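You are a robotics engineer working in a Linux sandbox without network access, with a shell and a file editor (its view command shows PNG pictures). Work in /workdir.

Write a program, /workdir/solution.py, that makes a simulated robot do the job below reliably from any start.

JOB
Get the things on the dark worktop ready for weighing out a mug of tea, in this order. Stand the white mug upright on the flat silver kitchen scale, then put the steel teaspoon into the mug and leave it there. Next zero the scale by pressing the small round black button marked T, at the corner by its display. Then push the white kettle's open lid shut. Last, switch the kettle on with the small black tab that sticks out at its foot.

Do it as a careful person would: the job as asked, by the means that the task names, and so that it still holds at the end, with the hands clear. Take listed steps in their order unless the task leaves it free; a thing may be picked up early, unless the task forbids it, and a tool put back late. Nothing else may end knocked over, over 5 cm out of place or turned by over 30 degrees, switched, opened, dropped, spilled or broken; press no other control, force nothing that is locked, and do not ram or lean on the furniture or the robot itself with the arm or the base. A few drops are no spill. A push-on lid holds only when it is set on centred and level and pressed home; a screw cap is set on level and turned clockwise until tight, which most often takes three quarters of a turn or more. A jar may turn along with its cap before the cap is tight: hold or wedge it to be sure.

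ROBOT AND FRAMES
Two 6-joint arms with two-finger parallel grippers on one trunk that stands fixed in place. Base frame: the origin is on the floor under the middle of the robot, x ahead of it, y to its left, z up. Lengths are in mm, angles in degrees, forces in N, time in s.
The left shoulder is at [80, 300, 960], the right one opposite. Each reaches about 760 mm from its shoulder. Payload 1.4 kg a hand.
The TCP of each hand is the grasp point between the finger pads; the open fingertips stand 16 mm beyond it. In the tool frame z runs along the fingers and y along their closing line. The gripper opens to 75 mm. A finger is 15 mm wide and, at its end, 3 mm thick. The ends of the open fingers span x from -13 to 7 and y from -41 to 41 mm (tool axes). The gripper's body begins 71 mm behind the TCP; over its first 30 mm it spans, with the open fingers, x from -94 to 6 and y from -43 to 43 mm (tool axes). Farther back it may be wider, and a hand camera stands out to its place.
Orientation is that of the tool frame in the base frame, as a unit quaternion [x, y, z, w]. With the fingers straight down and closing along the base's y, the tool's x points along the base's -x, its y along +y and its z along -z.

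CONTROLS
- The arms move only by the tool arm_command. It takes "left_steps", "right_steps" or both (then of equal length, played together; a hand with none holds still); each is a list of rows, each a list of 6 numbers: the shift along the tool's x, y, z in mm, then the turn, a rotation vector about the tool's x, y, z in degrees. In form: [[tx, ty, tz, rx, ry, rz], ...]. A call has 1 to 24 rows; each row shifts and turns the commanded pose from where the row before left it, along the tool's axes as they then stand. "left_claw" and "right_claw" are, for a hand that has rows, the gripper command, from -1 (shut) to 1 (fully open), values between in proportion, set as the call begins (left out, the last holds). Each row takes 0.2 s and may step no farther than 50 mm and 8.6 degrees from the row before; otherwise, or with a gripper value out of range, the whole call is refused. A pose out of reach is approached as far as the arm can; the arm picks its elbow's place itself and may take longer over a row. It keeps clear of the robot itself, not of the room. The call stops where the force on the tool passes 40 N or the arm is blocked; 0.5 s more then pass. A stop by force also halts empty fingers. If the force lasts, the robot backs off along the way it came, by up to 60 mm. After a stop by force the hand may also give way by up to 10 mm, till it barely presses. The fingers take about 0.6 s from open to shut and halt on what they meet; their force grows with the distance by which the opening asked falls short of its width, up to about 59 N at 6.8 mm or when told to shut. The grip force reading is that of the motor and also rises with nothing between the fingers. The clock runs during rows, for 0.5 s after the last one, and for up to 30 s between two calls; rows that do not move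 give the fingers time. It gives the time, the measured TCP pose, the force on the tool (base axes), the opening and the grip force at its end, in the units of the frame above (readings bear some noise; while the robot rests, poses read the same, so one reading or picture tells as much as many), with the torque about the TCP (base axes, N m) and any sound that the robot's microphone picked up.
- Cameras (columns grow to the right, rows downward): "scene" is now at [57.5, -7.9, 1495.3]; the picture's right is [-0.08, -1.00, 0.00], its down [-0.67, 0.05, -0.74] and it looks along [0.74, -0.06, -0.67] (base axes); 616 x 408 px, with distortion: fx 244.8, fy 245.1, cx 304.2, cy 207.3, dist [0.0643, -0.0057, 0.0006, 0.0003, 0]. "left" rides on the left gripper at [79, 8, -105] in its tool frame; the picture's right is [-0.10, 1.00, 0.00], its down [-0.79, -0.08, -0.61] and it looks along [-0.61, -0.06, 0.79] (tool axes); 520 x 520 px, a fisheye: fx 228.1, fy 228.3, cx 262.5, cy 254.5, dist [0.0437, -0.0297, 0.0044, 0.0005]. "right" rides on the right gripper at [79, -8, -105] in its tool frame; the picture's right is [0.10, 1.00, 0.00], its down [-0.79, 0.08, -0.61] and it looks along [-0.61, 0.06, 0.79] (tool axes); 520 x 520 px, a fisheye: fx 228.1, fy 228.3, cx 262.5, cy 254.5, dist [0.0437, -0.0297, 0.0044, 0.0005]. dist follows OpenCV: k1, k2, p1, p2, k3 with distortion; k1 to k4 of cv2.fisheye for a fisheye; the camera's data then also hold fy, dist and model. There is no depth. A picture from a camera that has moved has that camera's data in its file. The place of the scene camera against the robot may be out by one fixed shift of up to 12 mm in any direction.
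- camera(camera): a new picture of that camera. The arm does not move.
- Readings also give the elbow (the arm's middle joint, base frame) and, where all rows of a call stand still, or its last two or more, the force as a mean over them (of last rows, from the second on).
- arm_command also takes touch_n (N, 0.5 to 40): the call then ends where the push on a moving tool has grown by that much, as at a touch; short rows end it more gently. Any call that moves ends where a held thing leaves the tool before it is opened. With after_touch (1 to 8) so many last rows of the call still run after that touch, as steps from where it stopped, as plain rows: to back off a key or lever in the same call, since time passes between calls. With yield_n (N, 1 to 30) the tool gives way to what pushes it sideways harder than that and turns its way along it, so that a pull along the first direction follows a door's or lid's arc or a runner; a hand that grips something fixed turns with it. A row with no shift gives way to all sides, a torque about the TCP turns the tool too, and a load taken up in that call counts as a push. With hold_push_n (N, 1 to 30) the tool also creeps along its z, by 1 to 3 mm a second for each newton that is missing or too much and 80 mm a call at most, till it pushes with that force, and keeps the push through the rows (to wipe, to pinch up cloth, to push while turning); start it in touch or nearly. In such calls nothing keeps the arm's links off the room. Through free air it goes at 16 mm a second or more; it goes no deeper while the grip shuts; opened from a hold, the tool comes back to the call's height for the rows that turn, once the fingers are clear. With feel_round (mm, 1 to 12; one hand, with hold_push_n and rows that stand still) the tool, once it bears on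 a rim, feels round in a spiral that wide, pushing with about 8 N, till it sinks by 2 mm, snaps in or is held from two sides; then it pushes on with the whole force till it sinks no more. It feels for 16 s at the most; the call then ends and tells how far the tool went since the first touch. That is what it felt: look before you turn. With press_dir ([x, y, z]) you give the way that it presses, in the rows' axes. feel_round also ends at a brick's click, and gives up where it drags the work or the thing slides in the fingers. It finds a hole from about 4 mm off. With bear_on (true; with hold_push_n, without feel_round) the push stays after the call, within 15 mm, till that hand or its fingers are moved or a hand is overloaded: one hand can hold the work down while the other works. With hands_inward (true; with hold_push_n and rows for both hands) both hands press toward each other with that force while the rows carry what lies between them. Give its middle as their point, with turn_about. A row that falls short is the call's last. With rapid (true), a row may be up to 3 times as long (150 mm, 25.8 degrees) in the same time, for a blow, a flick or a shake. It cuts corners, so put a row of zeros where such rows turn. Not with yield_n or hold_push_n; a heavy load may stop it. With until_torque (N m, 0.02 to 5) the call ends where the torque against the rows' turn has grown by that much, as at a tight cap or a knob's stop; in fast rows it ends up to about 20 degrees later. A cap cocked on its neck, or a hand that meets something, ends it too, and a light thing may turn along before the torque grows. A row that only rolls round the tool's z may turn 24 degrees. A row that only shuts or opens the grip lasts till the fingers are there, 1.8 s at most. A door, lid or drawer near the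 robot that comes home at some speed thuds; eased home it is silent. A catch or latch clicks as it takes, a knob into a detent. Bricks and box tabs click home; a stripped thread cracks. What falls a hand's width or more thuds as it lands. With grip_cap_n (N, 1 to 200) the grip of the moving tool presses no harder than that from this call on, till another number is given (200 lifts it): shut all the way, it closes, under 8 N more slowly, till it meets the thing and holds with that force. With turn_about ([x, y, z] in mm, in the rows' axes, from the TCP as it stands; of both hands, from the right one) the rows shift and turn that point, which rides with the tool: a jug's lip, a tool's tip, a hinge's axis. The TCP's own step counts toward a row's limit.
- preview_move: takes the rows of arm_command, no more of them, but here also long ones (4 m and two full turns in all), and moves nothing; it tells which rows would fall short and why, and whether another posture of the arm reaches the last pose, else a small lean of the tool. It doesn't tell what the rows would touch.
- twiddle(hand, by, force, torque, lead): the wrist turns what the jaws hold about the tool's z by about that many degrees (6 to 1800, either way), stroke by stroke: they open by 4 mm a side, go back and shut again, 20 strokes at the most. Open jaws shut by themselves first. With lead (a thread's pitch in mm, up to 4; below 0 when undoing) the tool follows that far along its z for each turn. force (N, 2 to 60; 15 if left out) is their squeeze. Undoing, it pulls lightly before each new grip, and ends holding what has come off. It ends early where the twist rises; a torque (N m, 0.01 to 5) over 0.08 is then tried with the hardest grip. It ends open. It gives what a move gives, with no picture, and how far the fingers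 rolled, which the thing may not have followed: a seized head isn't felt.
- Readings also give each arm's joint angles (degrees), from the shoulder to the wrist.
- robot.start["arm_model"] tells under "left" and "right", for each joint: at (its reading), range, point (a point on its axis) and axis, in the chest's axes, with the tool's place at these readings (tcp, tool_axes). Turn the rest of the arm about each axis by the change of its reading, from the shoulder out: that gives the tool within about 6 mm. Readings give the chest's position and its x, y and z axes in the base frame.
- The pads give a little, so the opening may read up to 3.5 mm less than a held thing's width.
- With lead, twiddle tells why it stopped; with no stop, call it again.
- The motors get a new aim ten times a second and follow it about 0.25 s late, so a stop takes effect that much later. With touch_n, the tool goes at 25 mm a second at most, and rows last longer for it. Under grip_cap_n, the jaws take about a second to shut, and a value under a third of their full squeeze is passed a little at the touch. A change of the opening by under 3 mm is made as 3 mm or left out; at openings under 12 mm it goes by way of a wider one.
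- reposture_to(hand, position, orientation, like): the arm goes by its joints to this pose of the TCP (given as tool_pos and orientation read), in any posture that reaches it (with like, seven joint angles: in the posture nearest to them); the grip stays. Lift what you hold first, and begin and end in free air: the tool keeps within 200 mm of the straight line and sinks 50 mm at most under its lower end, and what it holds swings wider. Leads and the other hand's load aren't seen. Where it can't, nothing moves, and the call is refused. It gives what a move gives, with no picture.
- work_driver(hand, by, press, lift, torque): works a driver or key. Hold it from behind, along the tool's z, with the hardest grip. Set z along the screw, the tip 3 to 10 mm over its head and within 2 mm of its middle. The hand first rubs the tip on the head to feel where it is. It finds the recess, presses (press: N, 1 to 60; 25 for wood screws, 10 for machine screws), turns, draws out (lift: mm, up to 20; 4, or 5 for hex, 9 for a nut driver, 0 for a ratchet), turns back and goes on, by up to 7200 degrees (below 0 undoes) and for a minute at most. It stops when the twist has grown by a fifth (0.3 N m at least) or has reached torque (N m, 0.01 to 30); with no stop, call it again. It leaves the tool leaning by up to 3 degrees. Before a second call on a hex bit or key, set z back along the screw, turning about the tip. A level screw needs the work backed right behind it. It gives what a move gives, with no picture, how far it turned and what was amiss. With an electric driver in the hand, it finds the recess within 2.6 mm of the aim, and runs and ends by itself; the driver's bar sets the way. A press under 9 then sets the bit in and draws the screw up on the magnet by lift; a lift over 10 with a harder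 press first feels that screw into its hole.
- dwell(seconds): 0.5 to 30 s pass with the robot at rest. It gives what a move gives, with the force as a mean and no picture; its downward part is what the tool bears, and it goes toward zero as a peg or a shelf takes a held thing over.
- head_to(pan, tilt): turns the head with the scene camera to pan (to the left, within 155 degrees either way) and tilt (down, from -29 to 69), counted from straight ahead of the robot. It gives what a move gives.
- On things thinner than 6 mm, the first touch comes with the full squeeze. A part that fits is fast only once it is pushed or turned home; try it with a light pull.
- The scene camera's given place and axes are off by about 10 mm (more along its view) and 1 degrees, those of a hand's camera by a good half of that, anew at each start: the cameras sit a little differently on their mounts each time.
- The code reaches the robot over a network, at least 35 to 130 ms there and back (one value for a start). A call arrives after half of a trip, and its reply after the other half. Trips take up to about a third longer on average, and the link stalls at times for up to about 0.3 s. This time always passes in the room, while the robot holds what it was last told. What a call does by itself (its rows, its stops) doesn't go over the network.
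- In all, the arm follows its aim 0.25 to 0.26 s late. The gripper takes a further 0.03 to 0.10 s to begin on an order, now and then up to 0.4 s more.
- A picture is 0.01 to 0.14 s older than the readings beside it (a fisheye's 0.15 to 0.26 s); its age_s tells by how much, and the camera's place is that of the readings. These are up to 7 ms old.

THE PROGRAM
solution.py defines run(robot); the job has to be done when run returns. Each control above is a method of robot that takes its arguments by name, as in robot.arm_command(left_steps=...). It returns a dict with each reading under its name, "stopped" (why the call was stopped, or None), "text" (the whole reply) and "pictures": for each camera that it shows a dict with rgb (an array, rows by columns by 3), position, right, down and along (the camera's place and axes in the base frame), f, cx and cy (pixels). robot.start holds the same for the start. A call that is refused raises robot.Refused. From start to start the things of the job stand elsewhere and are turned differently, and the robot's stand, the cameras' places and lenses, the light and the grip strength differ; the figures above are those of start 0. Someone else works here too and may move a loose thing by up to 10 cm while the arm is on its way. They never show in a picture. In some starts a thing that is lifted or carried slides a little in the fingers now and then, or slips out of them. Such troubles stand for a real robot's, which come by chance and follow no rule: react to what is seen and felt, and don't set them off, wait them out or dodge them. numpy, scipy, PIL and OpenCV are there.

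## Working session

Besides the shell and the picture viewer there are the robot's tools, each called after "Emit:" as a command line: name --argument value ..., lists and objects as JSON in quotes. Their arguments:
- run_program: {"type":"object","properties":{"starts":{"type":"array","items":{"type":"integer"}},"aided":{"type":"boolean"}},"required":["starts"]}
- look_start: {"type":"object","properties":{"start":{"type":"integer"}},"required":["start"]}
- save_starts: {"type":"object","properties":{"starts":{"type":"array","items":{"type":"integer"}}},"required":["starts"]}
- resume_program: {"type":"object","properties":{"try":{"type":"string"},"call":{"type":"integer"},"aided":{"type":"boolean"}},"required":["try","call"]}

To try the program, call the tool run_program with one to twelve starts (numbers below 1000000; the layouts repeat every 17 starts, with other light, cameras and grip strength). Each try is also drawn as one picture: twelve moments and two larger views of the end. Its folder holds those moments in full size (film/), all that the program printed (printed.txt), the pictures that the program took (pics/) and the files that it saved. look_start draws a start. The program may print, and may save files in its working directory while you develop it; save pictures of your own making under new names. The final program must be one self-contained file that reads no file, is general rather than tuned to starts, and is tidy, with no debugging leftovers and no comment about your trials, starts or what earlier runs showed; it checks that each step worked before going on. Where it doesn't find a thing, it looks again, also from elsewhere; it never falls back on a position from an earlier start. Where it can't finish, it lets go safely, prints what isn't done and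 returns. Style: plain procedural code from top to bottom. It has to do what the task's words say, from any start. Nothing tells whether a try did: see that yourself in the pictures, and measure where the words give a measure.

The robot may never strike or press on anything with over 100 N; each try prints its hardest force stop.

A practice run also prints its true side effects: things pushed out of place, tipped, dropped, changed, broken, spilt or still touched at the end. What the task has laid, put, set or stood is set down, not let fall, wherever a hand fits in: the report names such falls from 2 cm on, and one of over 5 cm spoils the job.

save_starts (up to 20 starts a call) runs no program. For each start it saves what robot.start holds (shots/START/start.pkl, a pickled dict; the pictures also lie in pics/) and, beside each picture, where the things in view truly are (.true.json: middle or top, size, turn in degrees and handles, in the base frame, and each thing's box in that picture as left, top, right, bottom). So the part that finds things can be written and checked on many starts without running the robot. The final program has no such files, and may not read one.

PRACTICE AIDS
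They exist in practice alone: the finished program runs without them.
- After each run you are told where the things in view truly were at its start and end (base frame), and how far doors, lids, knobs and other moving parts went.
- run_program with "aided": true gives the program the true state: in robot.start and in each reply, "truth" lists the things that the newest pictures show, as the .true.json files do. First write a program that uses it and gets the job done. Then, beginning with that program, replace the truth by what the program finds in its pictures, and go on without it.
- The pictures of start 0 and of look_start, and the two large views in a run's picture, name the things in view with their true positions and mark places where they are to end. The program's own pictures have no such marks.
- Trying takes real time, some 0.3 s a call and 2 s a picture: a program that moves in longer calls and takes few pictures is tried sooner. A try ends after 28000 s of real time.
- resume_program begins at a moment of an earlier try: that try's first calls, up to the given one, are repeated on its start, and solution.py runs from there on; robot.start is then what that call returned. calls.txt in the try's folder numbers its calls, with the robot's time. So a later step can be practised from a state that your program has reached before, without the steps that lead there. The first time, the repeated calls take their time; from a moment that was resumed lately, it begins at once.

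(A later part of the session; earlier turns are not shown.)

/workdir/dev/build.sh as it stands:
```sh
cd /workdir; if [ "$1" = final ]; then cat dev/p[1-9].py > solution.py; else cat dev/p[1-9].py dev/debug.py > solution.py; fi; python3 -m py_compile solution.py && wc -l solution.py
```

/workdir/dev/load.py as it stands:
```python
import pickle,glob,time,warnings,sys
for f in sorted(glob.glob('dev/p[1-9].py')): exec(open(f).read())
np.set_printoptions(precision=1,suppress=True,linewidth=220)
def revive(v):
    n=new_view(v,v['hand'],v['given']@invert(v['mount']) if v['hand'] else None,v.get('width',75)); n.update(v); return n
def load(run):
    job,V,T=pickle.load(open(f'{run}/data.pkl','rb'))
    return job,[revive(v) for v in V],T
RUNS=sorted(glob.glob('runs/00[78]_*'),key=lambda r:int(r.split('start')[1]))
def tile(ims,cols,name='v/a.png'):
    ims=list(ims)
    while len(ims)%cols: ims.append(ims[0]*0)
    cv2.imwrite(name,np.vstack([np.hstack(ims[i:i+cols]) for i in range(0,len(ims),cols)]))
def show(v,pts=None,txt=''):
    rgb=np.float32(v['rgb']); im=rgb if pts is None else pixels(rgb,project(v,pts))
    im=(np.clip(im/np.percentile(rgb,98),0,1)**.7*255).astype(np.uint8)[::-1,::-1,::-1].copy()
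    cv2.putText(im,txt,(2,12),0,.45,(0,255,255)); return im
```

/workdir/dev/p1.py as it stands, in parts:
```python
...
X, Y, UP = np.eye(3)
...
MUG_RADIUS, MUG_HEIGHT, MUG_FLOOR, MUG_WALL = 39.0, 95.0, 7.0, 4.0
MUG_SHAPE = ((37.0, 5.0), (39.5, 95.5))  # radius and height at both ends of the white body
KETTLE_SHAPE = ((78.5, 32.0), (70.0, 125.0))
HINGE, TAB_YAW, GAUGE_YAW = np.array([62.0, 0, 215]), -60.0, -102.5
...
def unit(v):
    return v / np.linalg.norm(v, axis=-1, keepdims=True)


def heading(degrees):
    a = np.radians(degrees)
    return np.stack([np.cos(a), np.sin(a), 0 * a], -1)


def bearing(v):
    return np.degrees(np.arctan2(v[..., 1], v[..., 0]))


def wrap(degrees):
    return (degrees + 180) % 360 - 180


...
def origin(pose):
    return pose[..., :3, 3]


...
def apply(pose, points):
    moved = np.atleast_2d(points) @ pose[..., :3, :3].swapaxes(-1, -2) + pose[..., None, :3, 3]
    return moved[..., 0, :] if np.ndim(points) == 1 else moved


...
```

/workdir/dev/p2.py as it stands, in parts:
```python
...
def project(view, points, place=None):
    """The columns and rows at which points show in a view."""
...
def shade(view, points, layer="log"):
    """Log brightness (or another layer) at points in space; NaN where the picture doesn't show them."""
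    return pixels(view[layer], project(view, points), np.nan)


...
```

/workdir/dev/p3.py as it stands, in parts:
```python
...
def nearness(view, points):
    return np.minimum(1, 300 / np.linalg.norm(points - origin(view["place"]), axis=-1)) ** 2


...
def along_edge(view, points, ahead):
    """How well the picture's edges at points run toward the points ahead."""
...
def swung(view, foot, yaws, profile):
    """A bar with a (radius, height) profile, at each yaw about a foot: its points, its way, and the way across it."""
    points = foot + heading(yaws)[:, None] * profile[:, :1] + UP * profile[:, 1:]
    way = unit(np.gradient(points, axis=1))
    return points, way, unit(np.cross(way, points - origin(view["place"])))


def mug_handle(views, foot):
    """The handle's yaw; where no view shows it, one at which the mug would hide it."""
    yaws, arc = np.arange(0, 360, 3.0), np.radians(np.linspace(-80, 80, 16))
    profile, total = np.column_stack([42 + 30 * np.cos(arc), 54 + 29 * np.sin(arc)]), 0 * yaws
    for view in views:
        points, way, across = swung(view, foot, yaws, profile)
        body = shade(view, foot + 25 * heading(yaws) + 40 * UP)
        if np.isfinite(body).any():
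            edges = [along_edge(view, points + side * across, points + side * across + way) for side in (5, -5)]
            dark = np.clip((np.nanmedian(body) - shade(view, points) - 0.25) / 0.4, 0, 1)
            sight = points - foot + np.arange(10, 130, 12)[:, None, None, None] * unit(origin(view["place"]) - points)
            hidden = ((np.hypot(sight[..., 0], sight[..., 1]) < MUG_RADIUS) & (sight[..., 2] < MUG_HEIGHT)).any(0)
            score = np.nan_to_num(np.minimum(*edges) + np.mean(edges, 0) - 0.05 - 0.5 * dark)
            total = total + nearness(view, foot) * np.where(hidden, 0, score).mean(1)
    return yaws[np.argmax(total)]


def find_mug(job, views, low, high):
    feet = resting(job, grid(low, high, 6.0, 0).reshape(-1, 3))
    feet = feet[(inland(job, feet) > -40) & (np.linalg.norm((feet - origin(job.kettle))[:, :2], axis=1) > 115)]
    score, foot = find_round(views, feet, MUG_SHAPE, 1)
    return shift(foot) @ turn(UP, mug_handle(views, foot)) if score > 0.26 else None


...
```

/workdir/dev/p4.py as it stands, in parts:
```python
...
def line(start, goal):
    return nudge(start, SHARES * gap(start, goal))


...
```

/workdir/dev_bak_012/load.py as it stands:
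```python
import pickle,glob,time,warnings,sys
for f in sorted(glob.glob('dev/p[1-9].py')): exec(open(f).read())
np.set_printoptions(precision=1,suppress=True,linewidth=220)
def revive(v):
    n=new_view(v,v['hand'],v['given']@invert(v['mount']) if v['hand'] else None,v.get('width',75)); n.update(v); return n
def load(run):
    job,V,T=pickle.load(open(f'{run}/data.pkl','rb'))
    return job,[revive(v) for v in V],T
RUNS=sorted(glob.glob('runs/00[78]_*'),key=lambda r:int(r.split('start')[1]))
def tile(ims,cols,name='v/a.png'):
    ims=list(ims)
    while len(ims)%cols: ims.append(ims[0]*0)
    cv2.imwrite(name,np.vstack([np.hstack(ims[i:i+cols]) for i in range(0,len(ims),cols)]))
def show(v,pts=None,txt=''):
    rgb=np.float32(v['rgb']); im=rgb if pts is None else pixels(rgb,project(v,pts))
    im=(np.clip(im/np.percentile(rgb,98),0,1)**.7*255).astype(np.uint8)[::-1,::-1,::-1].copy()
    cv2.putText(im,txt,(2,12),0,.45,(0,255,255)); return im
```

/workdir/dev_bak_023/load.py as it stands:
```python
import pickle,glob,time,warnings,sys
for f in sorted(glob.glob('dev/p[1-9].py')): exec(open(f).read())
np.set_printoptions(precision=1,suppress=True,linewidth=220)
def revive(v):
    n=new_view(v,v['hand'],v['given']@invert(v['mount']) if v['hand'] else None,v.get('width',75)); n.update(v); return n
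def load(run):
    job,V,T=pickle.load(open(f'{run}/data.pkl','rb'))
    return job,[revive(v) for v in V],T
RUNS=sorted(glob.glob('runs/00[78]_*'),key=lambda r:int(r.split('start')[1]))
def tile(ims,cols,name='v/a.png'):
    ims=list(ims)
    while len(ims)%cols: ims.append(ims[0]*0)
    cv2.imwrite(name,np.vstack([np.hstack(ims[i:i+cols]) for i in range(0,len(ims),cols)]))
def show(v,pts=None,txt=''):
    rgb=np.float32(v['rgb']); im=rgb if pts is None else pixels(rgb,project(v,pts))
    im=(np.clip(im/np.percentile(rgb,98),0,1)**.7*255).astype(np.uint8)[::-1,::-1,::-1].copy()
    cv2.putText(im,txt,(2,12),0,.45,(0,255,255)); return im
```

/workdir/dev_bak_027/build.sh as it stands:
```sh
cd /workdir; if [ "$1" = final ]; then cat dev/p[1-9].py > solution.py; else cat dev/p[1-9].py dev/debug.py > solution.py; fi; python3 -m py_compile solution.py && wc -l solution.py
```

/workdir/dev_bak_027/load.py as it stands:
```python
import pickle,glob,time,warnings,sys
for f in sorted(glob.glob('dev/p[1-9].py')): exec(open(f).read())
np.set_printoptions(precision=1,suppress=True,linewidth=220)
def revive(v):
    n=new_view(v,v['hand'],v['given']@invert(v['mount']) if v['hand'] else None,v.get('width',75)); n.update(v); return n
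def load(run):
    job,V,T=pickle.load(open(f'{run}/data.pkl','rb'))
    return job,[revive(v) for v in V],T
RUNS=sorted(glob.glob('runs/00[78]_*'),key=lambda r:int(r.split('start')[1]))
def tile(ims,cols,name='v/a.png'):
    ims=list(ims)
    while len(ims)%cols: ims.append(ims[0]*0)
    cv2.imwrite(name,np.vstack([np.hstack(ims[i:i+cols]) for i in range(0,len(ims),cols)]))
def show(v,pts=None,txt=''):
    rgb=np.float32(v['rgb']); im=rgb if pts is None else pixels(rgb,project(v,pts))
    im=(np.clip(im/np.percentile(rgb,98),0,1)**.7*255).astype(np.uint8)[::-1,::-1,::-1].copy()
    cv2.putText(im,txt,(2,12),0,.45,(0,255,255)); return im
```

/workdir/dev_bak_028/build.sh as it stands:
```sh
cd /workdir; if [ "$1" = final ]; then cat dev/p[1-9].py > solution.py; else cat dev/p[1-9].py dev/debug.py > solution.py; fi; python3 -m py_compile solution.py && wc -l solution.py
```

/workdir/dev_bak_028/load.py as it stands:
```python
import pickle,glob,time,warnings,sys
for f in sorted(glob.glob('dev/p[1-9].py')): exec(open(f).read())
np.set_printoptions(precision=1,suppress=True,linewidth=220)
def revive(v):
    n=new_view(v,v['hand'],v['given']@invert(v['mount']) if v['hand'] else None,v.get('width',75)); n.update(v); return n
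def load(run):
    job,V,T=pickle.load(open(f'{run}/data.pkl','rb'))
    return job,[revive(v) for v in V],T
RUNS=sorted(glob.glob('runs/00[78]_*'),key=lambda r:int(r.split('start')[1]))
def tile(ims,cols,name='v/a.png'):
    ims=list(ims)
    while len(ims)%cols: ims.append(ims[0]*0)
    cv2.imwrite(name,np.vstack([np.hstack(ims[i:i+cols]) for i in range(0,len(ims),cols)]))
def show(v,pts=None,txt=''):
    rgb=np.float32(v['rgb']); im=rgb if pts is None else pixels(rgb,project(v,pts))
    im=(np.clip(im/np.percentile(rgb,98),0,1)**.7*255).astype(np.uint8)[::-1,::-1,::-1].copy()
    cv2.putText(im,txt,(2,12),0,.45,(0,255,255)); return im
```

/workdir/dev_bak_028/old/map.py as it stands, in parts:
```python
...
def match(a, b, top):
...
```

View /workdir/v/a.png

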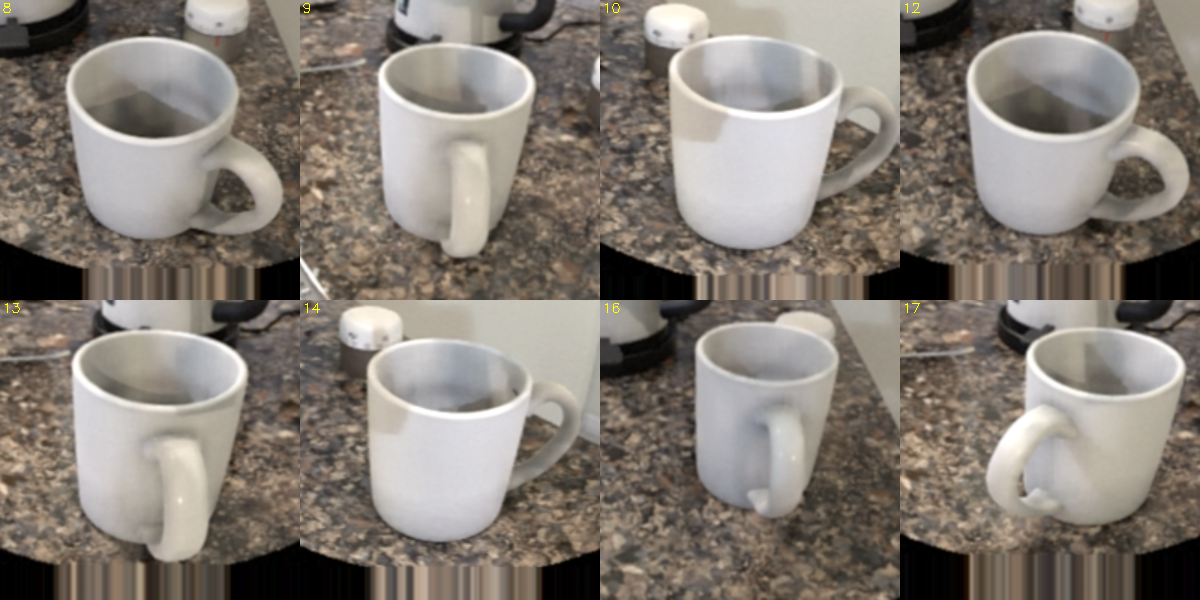

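```bash
cd /workdir && cat > dev/hdata.py <<'EOF'
exec(open('dev/load.py').read())
import re
D=[]
for r in sorted(glob.glob('runs/02[34578]_*')):
    job,V,T=pickle.load(open(f'{r}/data.pkl','rb'))
    L=open(r+'/log.txt').read().splitlines()
    D.append((r[5:],'s',V[:7],V[7]['state']['mug'],V[7]['state']['mug']))
    for i,l in enumerate(L):
        if re.match(r'\s*search mug near',l):
            j=next(k for k in range(i,len(L)) if L[k].strip().startswith('= ['))
            ns=[int(x.split()[2]) for x in L[i:j] if 'LOOK' in x]
            if len(ns)!=3: continue
            D.append((r[5:],'n%d'%ns[0],[V[n] for n in ns],V[ns[-1]+1]['state']['mug'],V[ns[0]]['state']['mug']))
pickle.dump(D,open('/tmp/hdata.pkl','wb'))
print(len(D))
for r,k,vs,found,prior in D:
    d=wrap(bearing(found[:3,0])-bearing(prior[:3,0]))
    if abs(d)>20: print(r,k,'found %.0f prior %.0f moved %.0f'%(bearing(found[:3,0]),bearing(prior[:3,0]),np.linalg.norm(origin(found)-origin(prior))))
EOF
python3 dev/hdata.py
cat > dev/t2.py <<'EOF'
exec(open('dev/load.py').read())
job,V,T=load('runs/028_start122')
ims=[]
arc=np.radians(np.linspace(-80,80,16)); profile=np.column_stack([42 + 30 * np.cos(arc), 54 + 29 * np.sin(arc)])
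for n in (8,9,10,17):
    v=V[n]; foot=origin(V[11 if n<11 else 19]['state']['mug']); c=project(v,foot+45*UP)
    rgb=np.float32(v['rgb']); im=(np.clip(rgb/np.percentile(rgb,99),0,1)**.8*255).astype(np.uint8)
    im=cv2.resize(cv2.getRectSubPix(im,(200,200),tuple(map(float,c))),None,fx=2,fy=2)
    pts,way,ac=swung(v,foot,np.array([-135. if n<11 else -168]),profile)
    for s in (5,-5):
        for q in project(v,pts+s*ac)[0]: cv2.circle(im,tuple(np.int32((q-c+100)*2)),1,(255,0,0),-1)
    ims.append(im[::-1,::-1,::-1][40:360,50:370])
tile(ims,4)
EOF
python3 dev/t2.py
```

```text
146
023_start64 n10 found -24 prior 2 moved 11
023_start69 n28 found -3 prior 46 moved 8
023_start70 n24 found -24 prior 46 moved 6
023_start71 n19 found -12 prior -60 moved 6
023_start73 n17 found -42 prior -18 moved 73
023_start73 n22 found 24 prior -20 moved 5
023_start73 n28 found 21 prior 45 moved 6
023_start74 n15 found -9 prior -46 moved 8
023_start77 n8 found -21 prior -135 moved 57
023_start77 n13 found -123 prior -0 moved 1
023_start77 n19 found -24 prior -90 moved 6
024_start72 n9 found 24 prior -40 moved 6
024_start72 n15 found 0 prior 44 moved 9
024_start79 n10 found -27 prior 31 moved 5
024_start81 n10 found -27 prior 2 moved 7
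024_start83 n10 found -30 prior 30 moved 9
025_start106 n19 found 21 prior 45 moved 7
025_start92 n15 found 15 prior 44 moved 10
027_start111 n10 found 111 prior -60 moved 8
027_start113 n9 found 18 prior -40 moved 7
027_start113 n15 found -39 prior 15 moved 5
027_start115 n10 found 123 prior 2 moved 9
027_start118 n10 found -27 prior 27 moved 4
027_start119 n9 found -33 prior 140 moved 13
027_start119 n15 found 138 prior -14 moved 8
027_start120 n8 found -6 prior 45 moved 67
027_start120 n13 found 18 prior -21 moved 4
027_start120 n19 found -21 prior 46 moved 6
027_start72 n9 found 3 prior -31 moved 71
028_start121 n15 found -39 prior 46 moved 8
028_start122 n8 found -6 prior -141 moved 12
028_start122 n16 found -168 prior 6 moved 28
028_start122 n21 found -33 prior 160 moved 2
028_start122 n27 found 0 prior -30 moved 12
028_start123 n15 found 0 prior -31 moved 2
028_start126 n15 found 18 prior 45 moved 4
028_start143 n9 found 21 prior -0 moved 4
028_start143 n15 found 9 prior 44 moved 8
028_start160 n15 found 18 prior 44 moved 5
```

View /workdir/v/a.png

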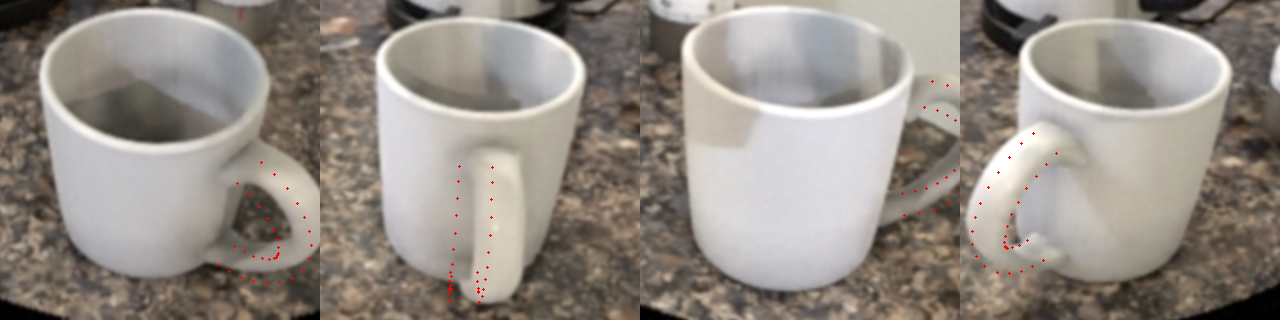

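```bash
cd /workdir && cat > dev/t2.py <<'EOF'
exec(open('dev/load.py').read())
from scipy.optimize import minimize
D=pickle.load(open('/tmp/hdata.pkl','rb'))
S=[]
for r,k,vs,found,prior in D:
    y=bearing(prior[:3,0])
    if k!='s' and abs(y)>40 and np.linalg.norm(origin(found)-origin(prior))<15 and (r,k)!=('028_start122','n16'):
        S.append((r,k,[revive(v) for v in vs],origin(found),y))
print(len(S)); S=S[::2]
arc=np.radians(np.linspace(-75,75,16))
def score(p,s,yaws):
    r0,a,z0,b,t=p[:5]
    profile=np.column_stack([r0+a*np.cos(arc),z0+b*np.sin(arc)])
    total=0
    for view in s[2]:
        foot=s[3]; points,way,across=swung(view,foot,yaws,profile)
        edges=[along_edge(view,points+side*across,points+side*across+way) for side in (t,-t)]
        sight = points - foot + np.arange(10, 130, 12)[:, None, None, None] * unit(origin(view["place"]) - points)
        hidden = ((np.hypot(sight[..., 0], sight[..., 1]) < MUG_RADIUS) & (sight[..., 2] < MUG_HEIGHT)).any(0)
        total=total+np.where(hidden,0,np.nan_to_num(np.minimum(*edges)+np.mean(edges,0))).mean(1)
    return total/3
def f(p): return -np.mean([score(p,s,s[4]+np.arange(-20,21,2.)).max() for s in S])
print(f([42,30,54,29,5]))
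res=minimize(f,[42,32,56,29,6.5],method='Nelder-Mead',options=dict(maxfev=130,initial_simplex=np.array([42,32,56,29,6.5])+np.vstack([np.zeros(5),np.diag([4,3,3,3,1])])))
print(res.x,res.fun)
print([(int(s[4]),int(np.argmax(score(res.x,s,s[4]+np.arange(-20,21,2.)))*2-20),round(float(score(res.x,s,s[4]+np.arange(-20,21,2.)).max()),2)) for s in S])
EOF
time python3 dev/t2.py
```

```text
35
-0.06006320628694736
[45.7 24.6 55.2 29.7  5.2] -0.10876300739838048
[(-139, 6, 0.29), (45, -10, 0.13), (-59, -4, 0.14), (-40, 10, 0.21), (44, -4, 0.03), (-45, 4, 0.02), (44, -6, 0.19), (44, -4, -0.01), (44, -6, 0.03), (58, -10, 0.15), (44, -6, 0.02), (-59, 2, 0.1), (139, -12, 0.17), (45, 4, 0.16), (159, -8, 0.24), (44, -10, 0.05), (44, -20, 0.04), (43, -20, 0.0)]
real	0m14.483s
user	0m11.690s
sys	0m0.944s
```

```bash
cd /workdir && cat > dev/t2.py <<'EOF'
exec(open('dev/load.py').read())
D=pickle.load(open('/tmp/hdata.pkl','rb'))
C=[]
for r,k,vs,found,prior in D:
    y=bearing(prior[:3,0]); yf=bearing(found[:3,0])
    if k!='s' and np.linalg.norm(origin(found)-origin(prior))<15 and abs(wrap(y-yf))<12:
        for v in vs:
            rel=abs(wrap(bearing(origin(v['place'])-origin(found))-yf))
            C.append((abs(rel-85),r,k,v,found))
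C.sort(key=lambda c:c[0]); ims=[]
arc=np.radians(np.linspace(-80,80,16)); profile=np.column_stack([42 + 30 * np.cos(arc), 54 + 29 * np.sin(arc)])
for d,r,k,v,found in C[:16:2]:
    v=revive(v); rr,zz=np.meshgrid(np.arange(0,100,1/3),np.arange(100,0,-1/3))
    pts=apply(found,np.dstack([rr,0*rr,zz]).reshape(-1,3)).reshape(300,300,3)
    im=show(v,pts)[::-1,::-1].copy()
    for a,b in profile: cv2.circle(im,(int(a*3),int(300-b*3)),1,(0,0,255),-1)
    for g in range(0,100,10): cv2.line(im,(g*3,295),(g*3,300),(0,255,255)); cv2.line(im,(295,g*3),(300,g*3),(0,255,255))
    cv2.putText(im,'%s %.0f'%(r[4:],d),(2,12),0,.45,(0,255,255)); ims.append(im)
tile(ims,4)
EOF
python3 dev/t2.py
```

```text
(no output)
```

View /workdir/v/a.png

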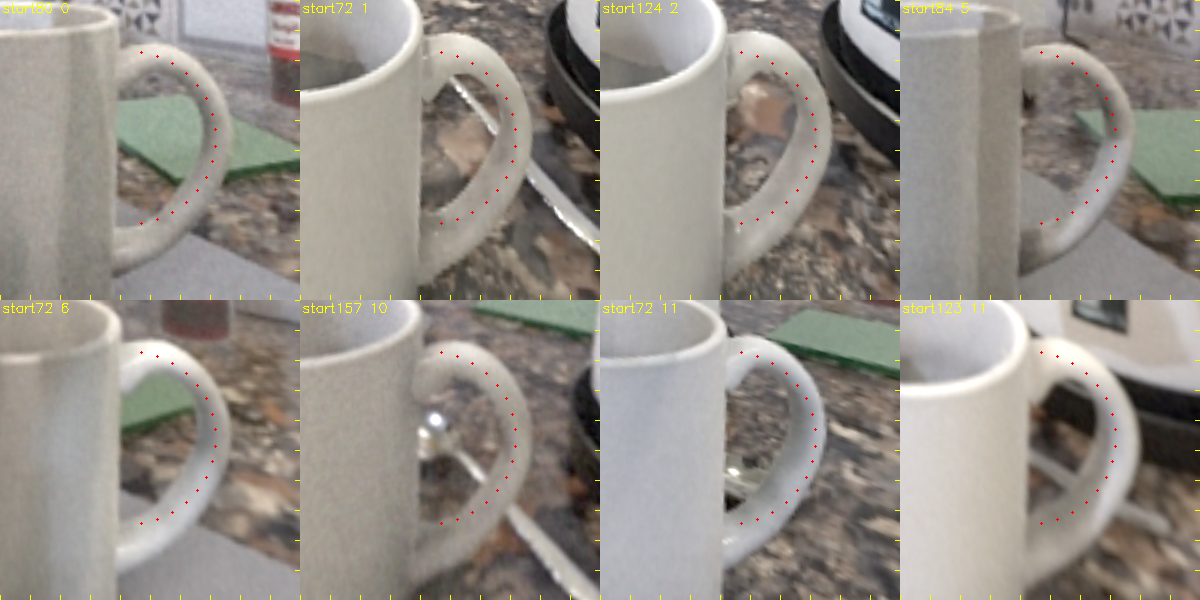

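```bash
cd /workdir && cat > dev/t2.py <<'EOF'
exec(open('dev/load.py').read())
D=pickle.load(open('/tmp/hdata.pkl','rb'))
S=[]
for r,k,vs,found,prior in D:
    y=bearing(prior[:3,0])
    if k!='s' and abs(y)>40 and np.linalg.norm(origin(found)-origin(prior))<15 and (r,k)!=('028_start122','n16'):
        S.append((r,k,[revive(v) for v in vs],origin(found),y))
P=np.array([(46,79.5),(53,81),(60,78.5),(67,72),(71.5,63),(72.5,54),(70.5,45),(66.5,36),(61,29),(54,22.5),(46,18)])
def parts(P,a,b,s,yaws):
    total=0
    for view in s[2]:
        foot=s[3]; points,way,across=swung(view,foot,yaws,P)
        half=np.sqrt(a*a+(b*b-a*a)*((across*heading(yaws+90)[:,None]).sum(-1,keepdims=True))**2)
        edges=[along_edge(view,points+side*half*across,points+side*half*across+way) for side in (1,-1)]
        sight = points - foot + np.arange(10, 130, 12)[:, None, None, None] * unit(origin(view["place"]) - points)
        hidden = ((np.hypot(sight[..., 0], sight[..., 1]) < MUG_RADIUS) & (sight[..., 2] < MUG_HEIGHT)).any(0)
        total=total+np.where(hidden,0,np.nan_to_num(np.minimum(*edges)+np.mean(edges,0)))
    return total/3
a,b=4.5,7
for it in range(3):
    ys=[(s[4]+np.arange(-20,21,1.))[parts(P,a,b,s,s[4]+np.arange(-20,21,1.)).mean(1).argmax()] for s in S]
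    ev=lambda P,a,b: np.mean([parts(P,a,b,s,np.array([y]))[0] for s,y in zip(S,ys)],0)
    print(it,ev(P,a,b).mean(),a,b,P.tolist())
    a,b=max(((a,b) for a in np.arange(3,6.5,.5) for b in np.arange(5,9.5,.5)),key=lambda ab:ev(P,*ab).mean())
    w=unit(np.gradient(P,axis=0)); n=w[:,::-1]*[1,-1]; offs=np.arange(-3,3.1,.5)
    best=offs[np.array([ev(P+o*n,a,b) for o in offs]).argmax(0)]
    P=np.round(P+n*np.convolve(np.r_[best[0],best,best[-1]],[.25,.5,.25],'valid')[:,None],1)
print(np.round(ev(P,a,b),2).tolist(),a,b,P.tolist())
EOF
time python3 dev/t2.py
```

```text
0 0.1867663438571929 4.5 7 [[46.0, 79.5], [53.0, 81.0], [60.0, 78.5], [67.0, 72.0], [71.5, 63.0], [72.5, 54.0], [70.5, 45.0], [66.5, 36.0], [61.0, 29.0], [54.0, 22.5], [46.0, 18.0]]
1 0.2137411494802092 4.5 7.0 [[45.7, 80.7], [53.1, 81.7], [60.2, 78.8], [67.1, 72.1], [71.5, 63.0], [72.4, 54.0], [70.1, 45.1], [66.1, 36.3], [60.6, 29.3], [53.7, 22.9], [45.8, 18.4]]
2 0.24820443022501726 4.5 7.0 [[45.6, 81.1], [53.1, 81.9], [60.3, 79.0], [67.1, 72.1], [71.1, 62.9], [71.9, 54.0], [69.5, 45.3], [65.2, 36.8], [59.8, 30.1], [53.2, 23.6], [45.4, 19.2]]
[0.14, 0.32, 0.29, 0.31, 0.33, 0.32, 0.3, 0.22, 0.28, 0.24, 0.1] 4.5 7.0 [[45.6, 81.5], [53.1, 82.1], [60.4, 79.2], [67.2, 72.2], [71.0, 62.9], [71.5, 54.0], [68.9, 45.5], [64.6, 37.2], [59.4, 30.4], [53.1, 23.7], [45.4, 19.2]]
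real	0m20.121s
user	0m18.138s
sys	0m0.802s
```

```bash
cd /workdir && cat > dev/t2.py <<'EOF'
exec(open('dev/load.py').read())
D=pickle.load(open('/tmp/hdata.pkl','rb'))
TRUE={0:142,1:43,2:23,3:-143,4:-5,5:65,6:-50,7:68,8:62,9:-138,10:-53,11:-6,12:89,13:-84,14:-19,15:-80,16:5}
P=np.array([(49,82),(55,81.5),(61,79),(67,72),(71,63),(71.5,54),(69,45.5),(64.5,37),(59.5,30.5),(53,24)])
yaws=np.arange(0,360,3.)
R=[]
for r,k,vs,found,prior in D:
    foot=origin(found); rec=[]
    for view in map(revive,vs):
        points,way,across=swung(view,foot,yaws,P)
        body = shade(view, foot + 25 * heading(yaws) + 40 * UP)
        if not np.isfinite(body).any(): continue
        half=np.hypot(4.5,5.4*(across*heading(yaws+90)[:,None]).sum(-1,keepdims=True))
        edges=[along_edge(view,points+side*half*across,points+side*half*across+way) for side in (1,-1)]
        sight = points - foot + np.arange(10, 130, 12)[:, None, None, None] * unit(origin(view["place"]) - points)
        hidden = ((np.hypot(sight[..., 0], sight[..., 1]) < MUG_RADIUS) & (sight[..., 2] < MUG_HEIGHT)).any(0)
        rec.append((nearness(view,foot),np.minimum(*edges)+np.mean(edges,0),np.nanmedian(body) - shade(view, points),hidden))
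    R.append((r,k,rec,bearing(found[:3,0]),TRUE[int(r.split('start')[1])%17] if k=='s' else bearing(prior[:3,0]),np.linalg.norm(origin(found)-origin(prior))))
pickle.dump(R,open('/tmp/hrec.pkl','wb'))
EOF
python3 dev/t2.py; cat > dev/t7.py <<'EOF'
import pickle,numpy as np
R=pickle.load(open('/tmp/hrec.pkl','rb')); yaws=np.arange(0,360,3.)
wrap=lambda d:(d+180)%360-180
def est(rec,off,kd,d0):
    t=sum(w*np.where(h,0,np.nan_to_num(e-off-kd*np.clip((d-d0)/.4,0,1))).mean(1) for w,e,d,h in rec)
    return wrap(yaws[t.argmax()]),t
for off,kd,d0 in ((.05,.5,.25),(.05,.25,.25),(0,.25,.25),(.05,.25,.5),(.05,0,0),(0,0,0),(.05,.15,.4),(0.1,.15,.4),(0,.15,.4)):
    e={k:np.array([abs(wrap(est(r[2],off,kd,d0)[0]-r[4])) for r in R if r[1][0]==k and r[5]<25]) for k in 'sn'}
    print(off,kd,d0,{k:(len(v),int((v>15).sum()),int((v>30).sum()),int((v>60).sum())) for k,v in e.items()})
print('old',{k:[int((np.array([abs(wrap(r[3]-r[4])) for r in R if r[1][0]==k and r[5]<25])>x).sum()) for x in (15,30,60)] for k in 'sn'})
for r in R:
    y,t=est(r[2],.05,.15,.4)
    if abs(wrap(y-r[4]))>20: print(r[0],r[1],'new %.0f old %.0f prior %.0f moved %.0f score %.2f'%(y,r[3],r[4],r[5],t.max()))
EOF
python3 dev/t7.py
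```

```text
0.05 0.5 0.25 {'s': (46, 0, 0, 0), 'n': (89, 29, 14, 6)}
0.05 0.25 0.25 {'s': (46, 0, 0, 0), 'n': (89, 25, 13, 6)}
0 0.25 0.25 {'s': (46, 0, 0, 0), 'n': (89, 25, 15, 9)}
0.05 0.25 0.5 {'s': (46, 0, 0, 0), 'n': (89, 24, 12, 7)}
0.05 0 0 {'s': (46, 0, 0, 0), 'n': (89, 29, 19, 11)}
0 0 0 {'s': (46, 0, 0, 0), 'n': (89, 36, 27, 19)}
0.05 0.15 0.4 {'s': (46, 0, 0, 0), 'n': (89, 24, 12, 7)}
0.1 0.15 0.4 {'s': (46, 0, 0, 0), 'n': (89, 26, 11, 5)}
0 0.15 0.4 {'s': (46, 0, 0, 0), 'n': (89, 29, 17, 11)}
old {'s': [2, 0, 0], 'n': [43, 26, 12]}
023_start64 n10 new 147 old -24 prior 2 moved 11 score 0.06
023_start69 n18 new 57 old 24 prior 20 moved 6 score 0.24
023_start69 n22 new -18 old 21 prior 24 moved 3 score 0.13
023_start73 n17 new -132 old -42 prior -18 moved 73 score 0.05
023_start73 n22 new 9 old 24 prior -20 moved 5 score 0.06
023_start73 n28 new 21 old 21 prior 45 moved 6 score 0.19
023_start77 n13 new -126 old -123 prior -0 moved 1 score 1.86
023_start78 n8 new -54 old -51 prior -33 moved 60 score 1.38
024_start72 n15 new 0 old 0 prior 44 moved 9 score 0.00
025_start106 n19 new 18 old 21 prior 45 moved 7 score 0.37
025_start92 n15 new 15 old 15 prior 44 moved 10 score 0.48
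027_start112 n14 new -162 old -24 prior -31 moved 9 score 0.18
027_start113 n15 new -144 old -39 prior 15 moved 5 score 0.06
027_start119 n15 new 153 old 138 prior -14 moved 8 score 0.79
027_start120 n13 new 33 old 18 prior -21 moved 4 score 0.12
027_start72 n9 new 3 old 3 prior -31 moved 71 score 0.70
028_start122 n12 new -123 old 6 prior -6 moved 7 score 1.45
028_start122 n16 new -168 old -168 prior 6 moved 28 score 1.31
028_start122 n27 new -177 old 0 prior -30 moved 12 score 0.30
028_start126 n9 new -24 old 18 prior -0 moved 2 score 0.06
028_start126 n15 new 18 old 18 prior 45 moved 4 score 0.33
028_start140 n15 new -36 old -12 prior -16 moved 10 score 0.05
028_start143 n15 new 9 old 9 prior 44 moved 8 score 0.22
028_start160 n9 new 21 old 18 prior -0 moved 3 score -0.03
028_start160 n15 new 15 old 18 prior 44 moved 5 score 0.12
```

```bash
cd /workdir && cat > /tmp/e.py <<'EOF'
p='dev/p3.py'; s=open(p).read()
a=s.index('def mug_handle'); b=s.index('def find_mug')
s=s[:a]+'''def mug_handle(views, foot, before):
    """The handle's yaw; where no view shows it, one at which the mug would hide it, near to what it was before."""
    yaws = np.arange(0, 360, 3.0)
    total = 0 * yaws if before is None else 0.4 * np.maximum(1 - np.abs(wrap(yaws - bearing(before[:3, 0]))) / 90, 0)
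    for view in views:
        points, way, across = swung(view, foot, yaws, MUG_HANDLE)
        body = shade(view, foot + 25 * heading(yaws) + 40 * UP)
        if np.isfinite(body).any():
            half = across * np.hypot(4.5, 5.4 * (across * heading(yaws + 90)[:, None]).sum(-1, keepdims=True))
            edges = [along_edge(view, edge, edge + way) for edge in (points + half, points - half)]
            dark = np.clip((np.nanmedian(body) - shade(view, points) - 0.5) / 0.4, 0, 1)
            sight = points - foot + np.arange(10, 130, 12)[:, None, None, None] * unit(origin(view["place"]) - points)
            hidden = ((np.hypot(sight[..., 0], sight[..., 1]) < MUG_RADIUS) & (sight[..., 2] < MUG_HEIGHT)).any(0)
            score = np.nan_to_num(np.minimum(*edges) + np.mean(edges, 0) - 0.1 - 0.25 * dark)
            total = total + nearness(view, foot) * np.where(hidden, 0, score).mean(1)
    return yaws[np.argmax(total)]


'''+s[b:]
s=s.replace("mug_handle(views, foot))","mug_handle(views, foot, job.mug))")
open(p,'w').write(s)
p='dev/p1.py'; s=open(p).read()
s=s.replace('''KETTLE_SHAPE = (''','''MUG_HANDLE = np.array([[49, 55, 61, 67, 71, 71.5, 69, 64.5, 59.5, 53], [82, 81.5, 79, 72, 63, 54, 45.5, 37, 30.5, 24]]).T
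KETTLE_SHAPE = (''')
open(p,'w').write(s)
EOF
python3 /tmp/e.py; awk 'length>120 {print FILENAME":"FNR":"$0}' dev/p[1-9].py; cat > dev/t2.py <<'EOF'
exec(open('dev/load.py').read())
D=pickle.load(open('/tmp/hdata.pkl','rb'))
TRUE={0:142,1:43,2:23,3:-143,4:-5,5:65,6:-50,7:68,8:62,9:-138,10:-53,11:-6,12:89,13:-84,14:-19,15:-80,16:5}
es=[]
for r,k,vs,found,prior in D:
    y=wrap(mug_handle([revive(v) for v in vs],origin(found),None if k=='s' else prior))
    if k=='s': es.append(round(wrap(y-TRUE[int(r.split('start')[1])%17])))
    elif abs(wrap(y-bearing(prior[:3,0])))>20: print(r,k,'new %.0f old %.0f prior %.0f moved %.0f'%(y,bearing(found[:3,0]),bearing(prior[:3,0]),np.linalg.norm(origin(found)-origin(prior))))
print(es)
EOF
python3 dev/t2.py
```

```text
dev/p1.py:32:MUG_HANDLE = np.array([[49, 55, 61, 67, 71, 71.5, 69, 64.5, 59.5, 53], [82, 81.5, 79, 72, 63, 54, 45.5, 37, 30.5, 24]]).T
023_start73 n22 new 9 old 24 prior -20 moved 5
023_start73 n28 new 21 old 21 prior 45 moved 6
023_start77 n13 new -126 old -123 prior -0 moved 1
023_start78 n8 new -54 old -51 prior -33 moved 60
024_start72 n15 new 6 old 0 prior 44 moved 9
025_start106 n19 new 18 old 21 prior 45 moved 7
025_start92 n15 new 15 old 15 prior 44 moved 10
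027_start113 n15 new -24 old -39 prior 15 moved 5
027_start119 n15 new 153 old 138 prior -14 moved 8
027_start72 n9 new 3 old 3 prior -31 moved 71
028_start122 n12 new -123 old 6 prior -6 moved 7
028_start122 n16 new -168 old -168 prior 6 moved 28
028_start126 n15 new 18 old 18 prior 45 moved 4
028_start143 n15 new 9 old 9 prior 44 moved 8
028_start160 n9 new 21 old 18 prior -0 moved 3
028_start160 n15 new 15 old 18 prior 44 moved 5
[3, -1, 2, 1, -1, -1, -2, -1, -2, -2, 3, -1, -1, 0, -2, 3, 1, -1, -2, -1, -1, -1, -1, -2, 1, 3, -1, 0, -2, 3, 1, -1, -2, -1, 2, -1, 1, 2, -1, -2, 2, -2, -1, -2, -1, -2]
```

```bash
cd /workdir && python3 - <<'EOF'
p='dev/p1.py'; s=open(p).read()
s=s.replace('''MUG_HANDLE = np.array([[49, 55, 61, 67, 71, 71.5, 69, 64.5, 59.5, 53], [82, 81.5, 79, 72, 63, 54, 45.5, 37, 30.5, 24]]).T
''','''MUG_HANDLE = np.array([[49, 82], [55, 81.5], [61, 79], [67, 72], [71, 63],  # radius and height along its middle
                       [71.5, 54], [69, 45.5], [64.5, 37], [59.5, 30.5], [53, 24]])
''')
open(p,'w').write(s)
EOF
sh dev/build.sh && rm -rf dev_bak_029 && cp -r dev dev_bak_029
```

```text
1514 solution.py
```

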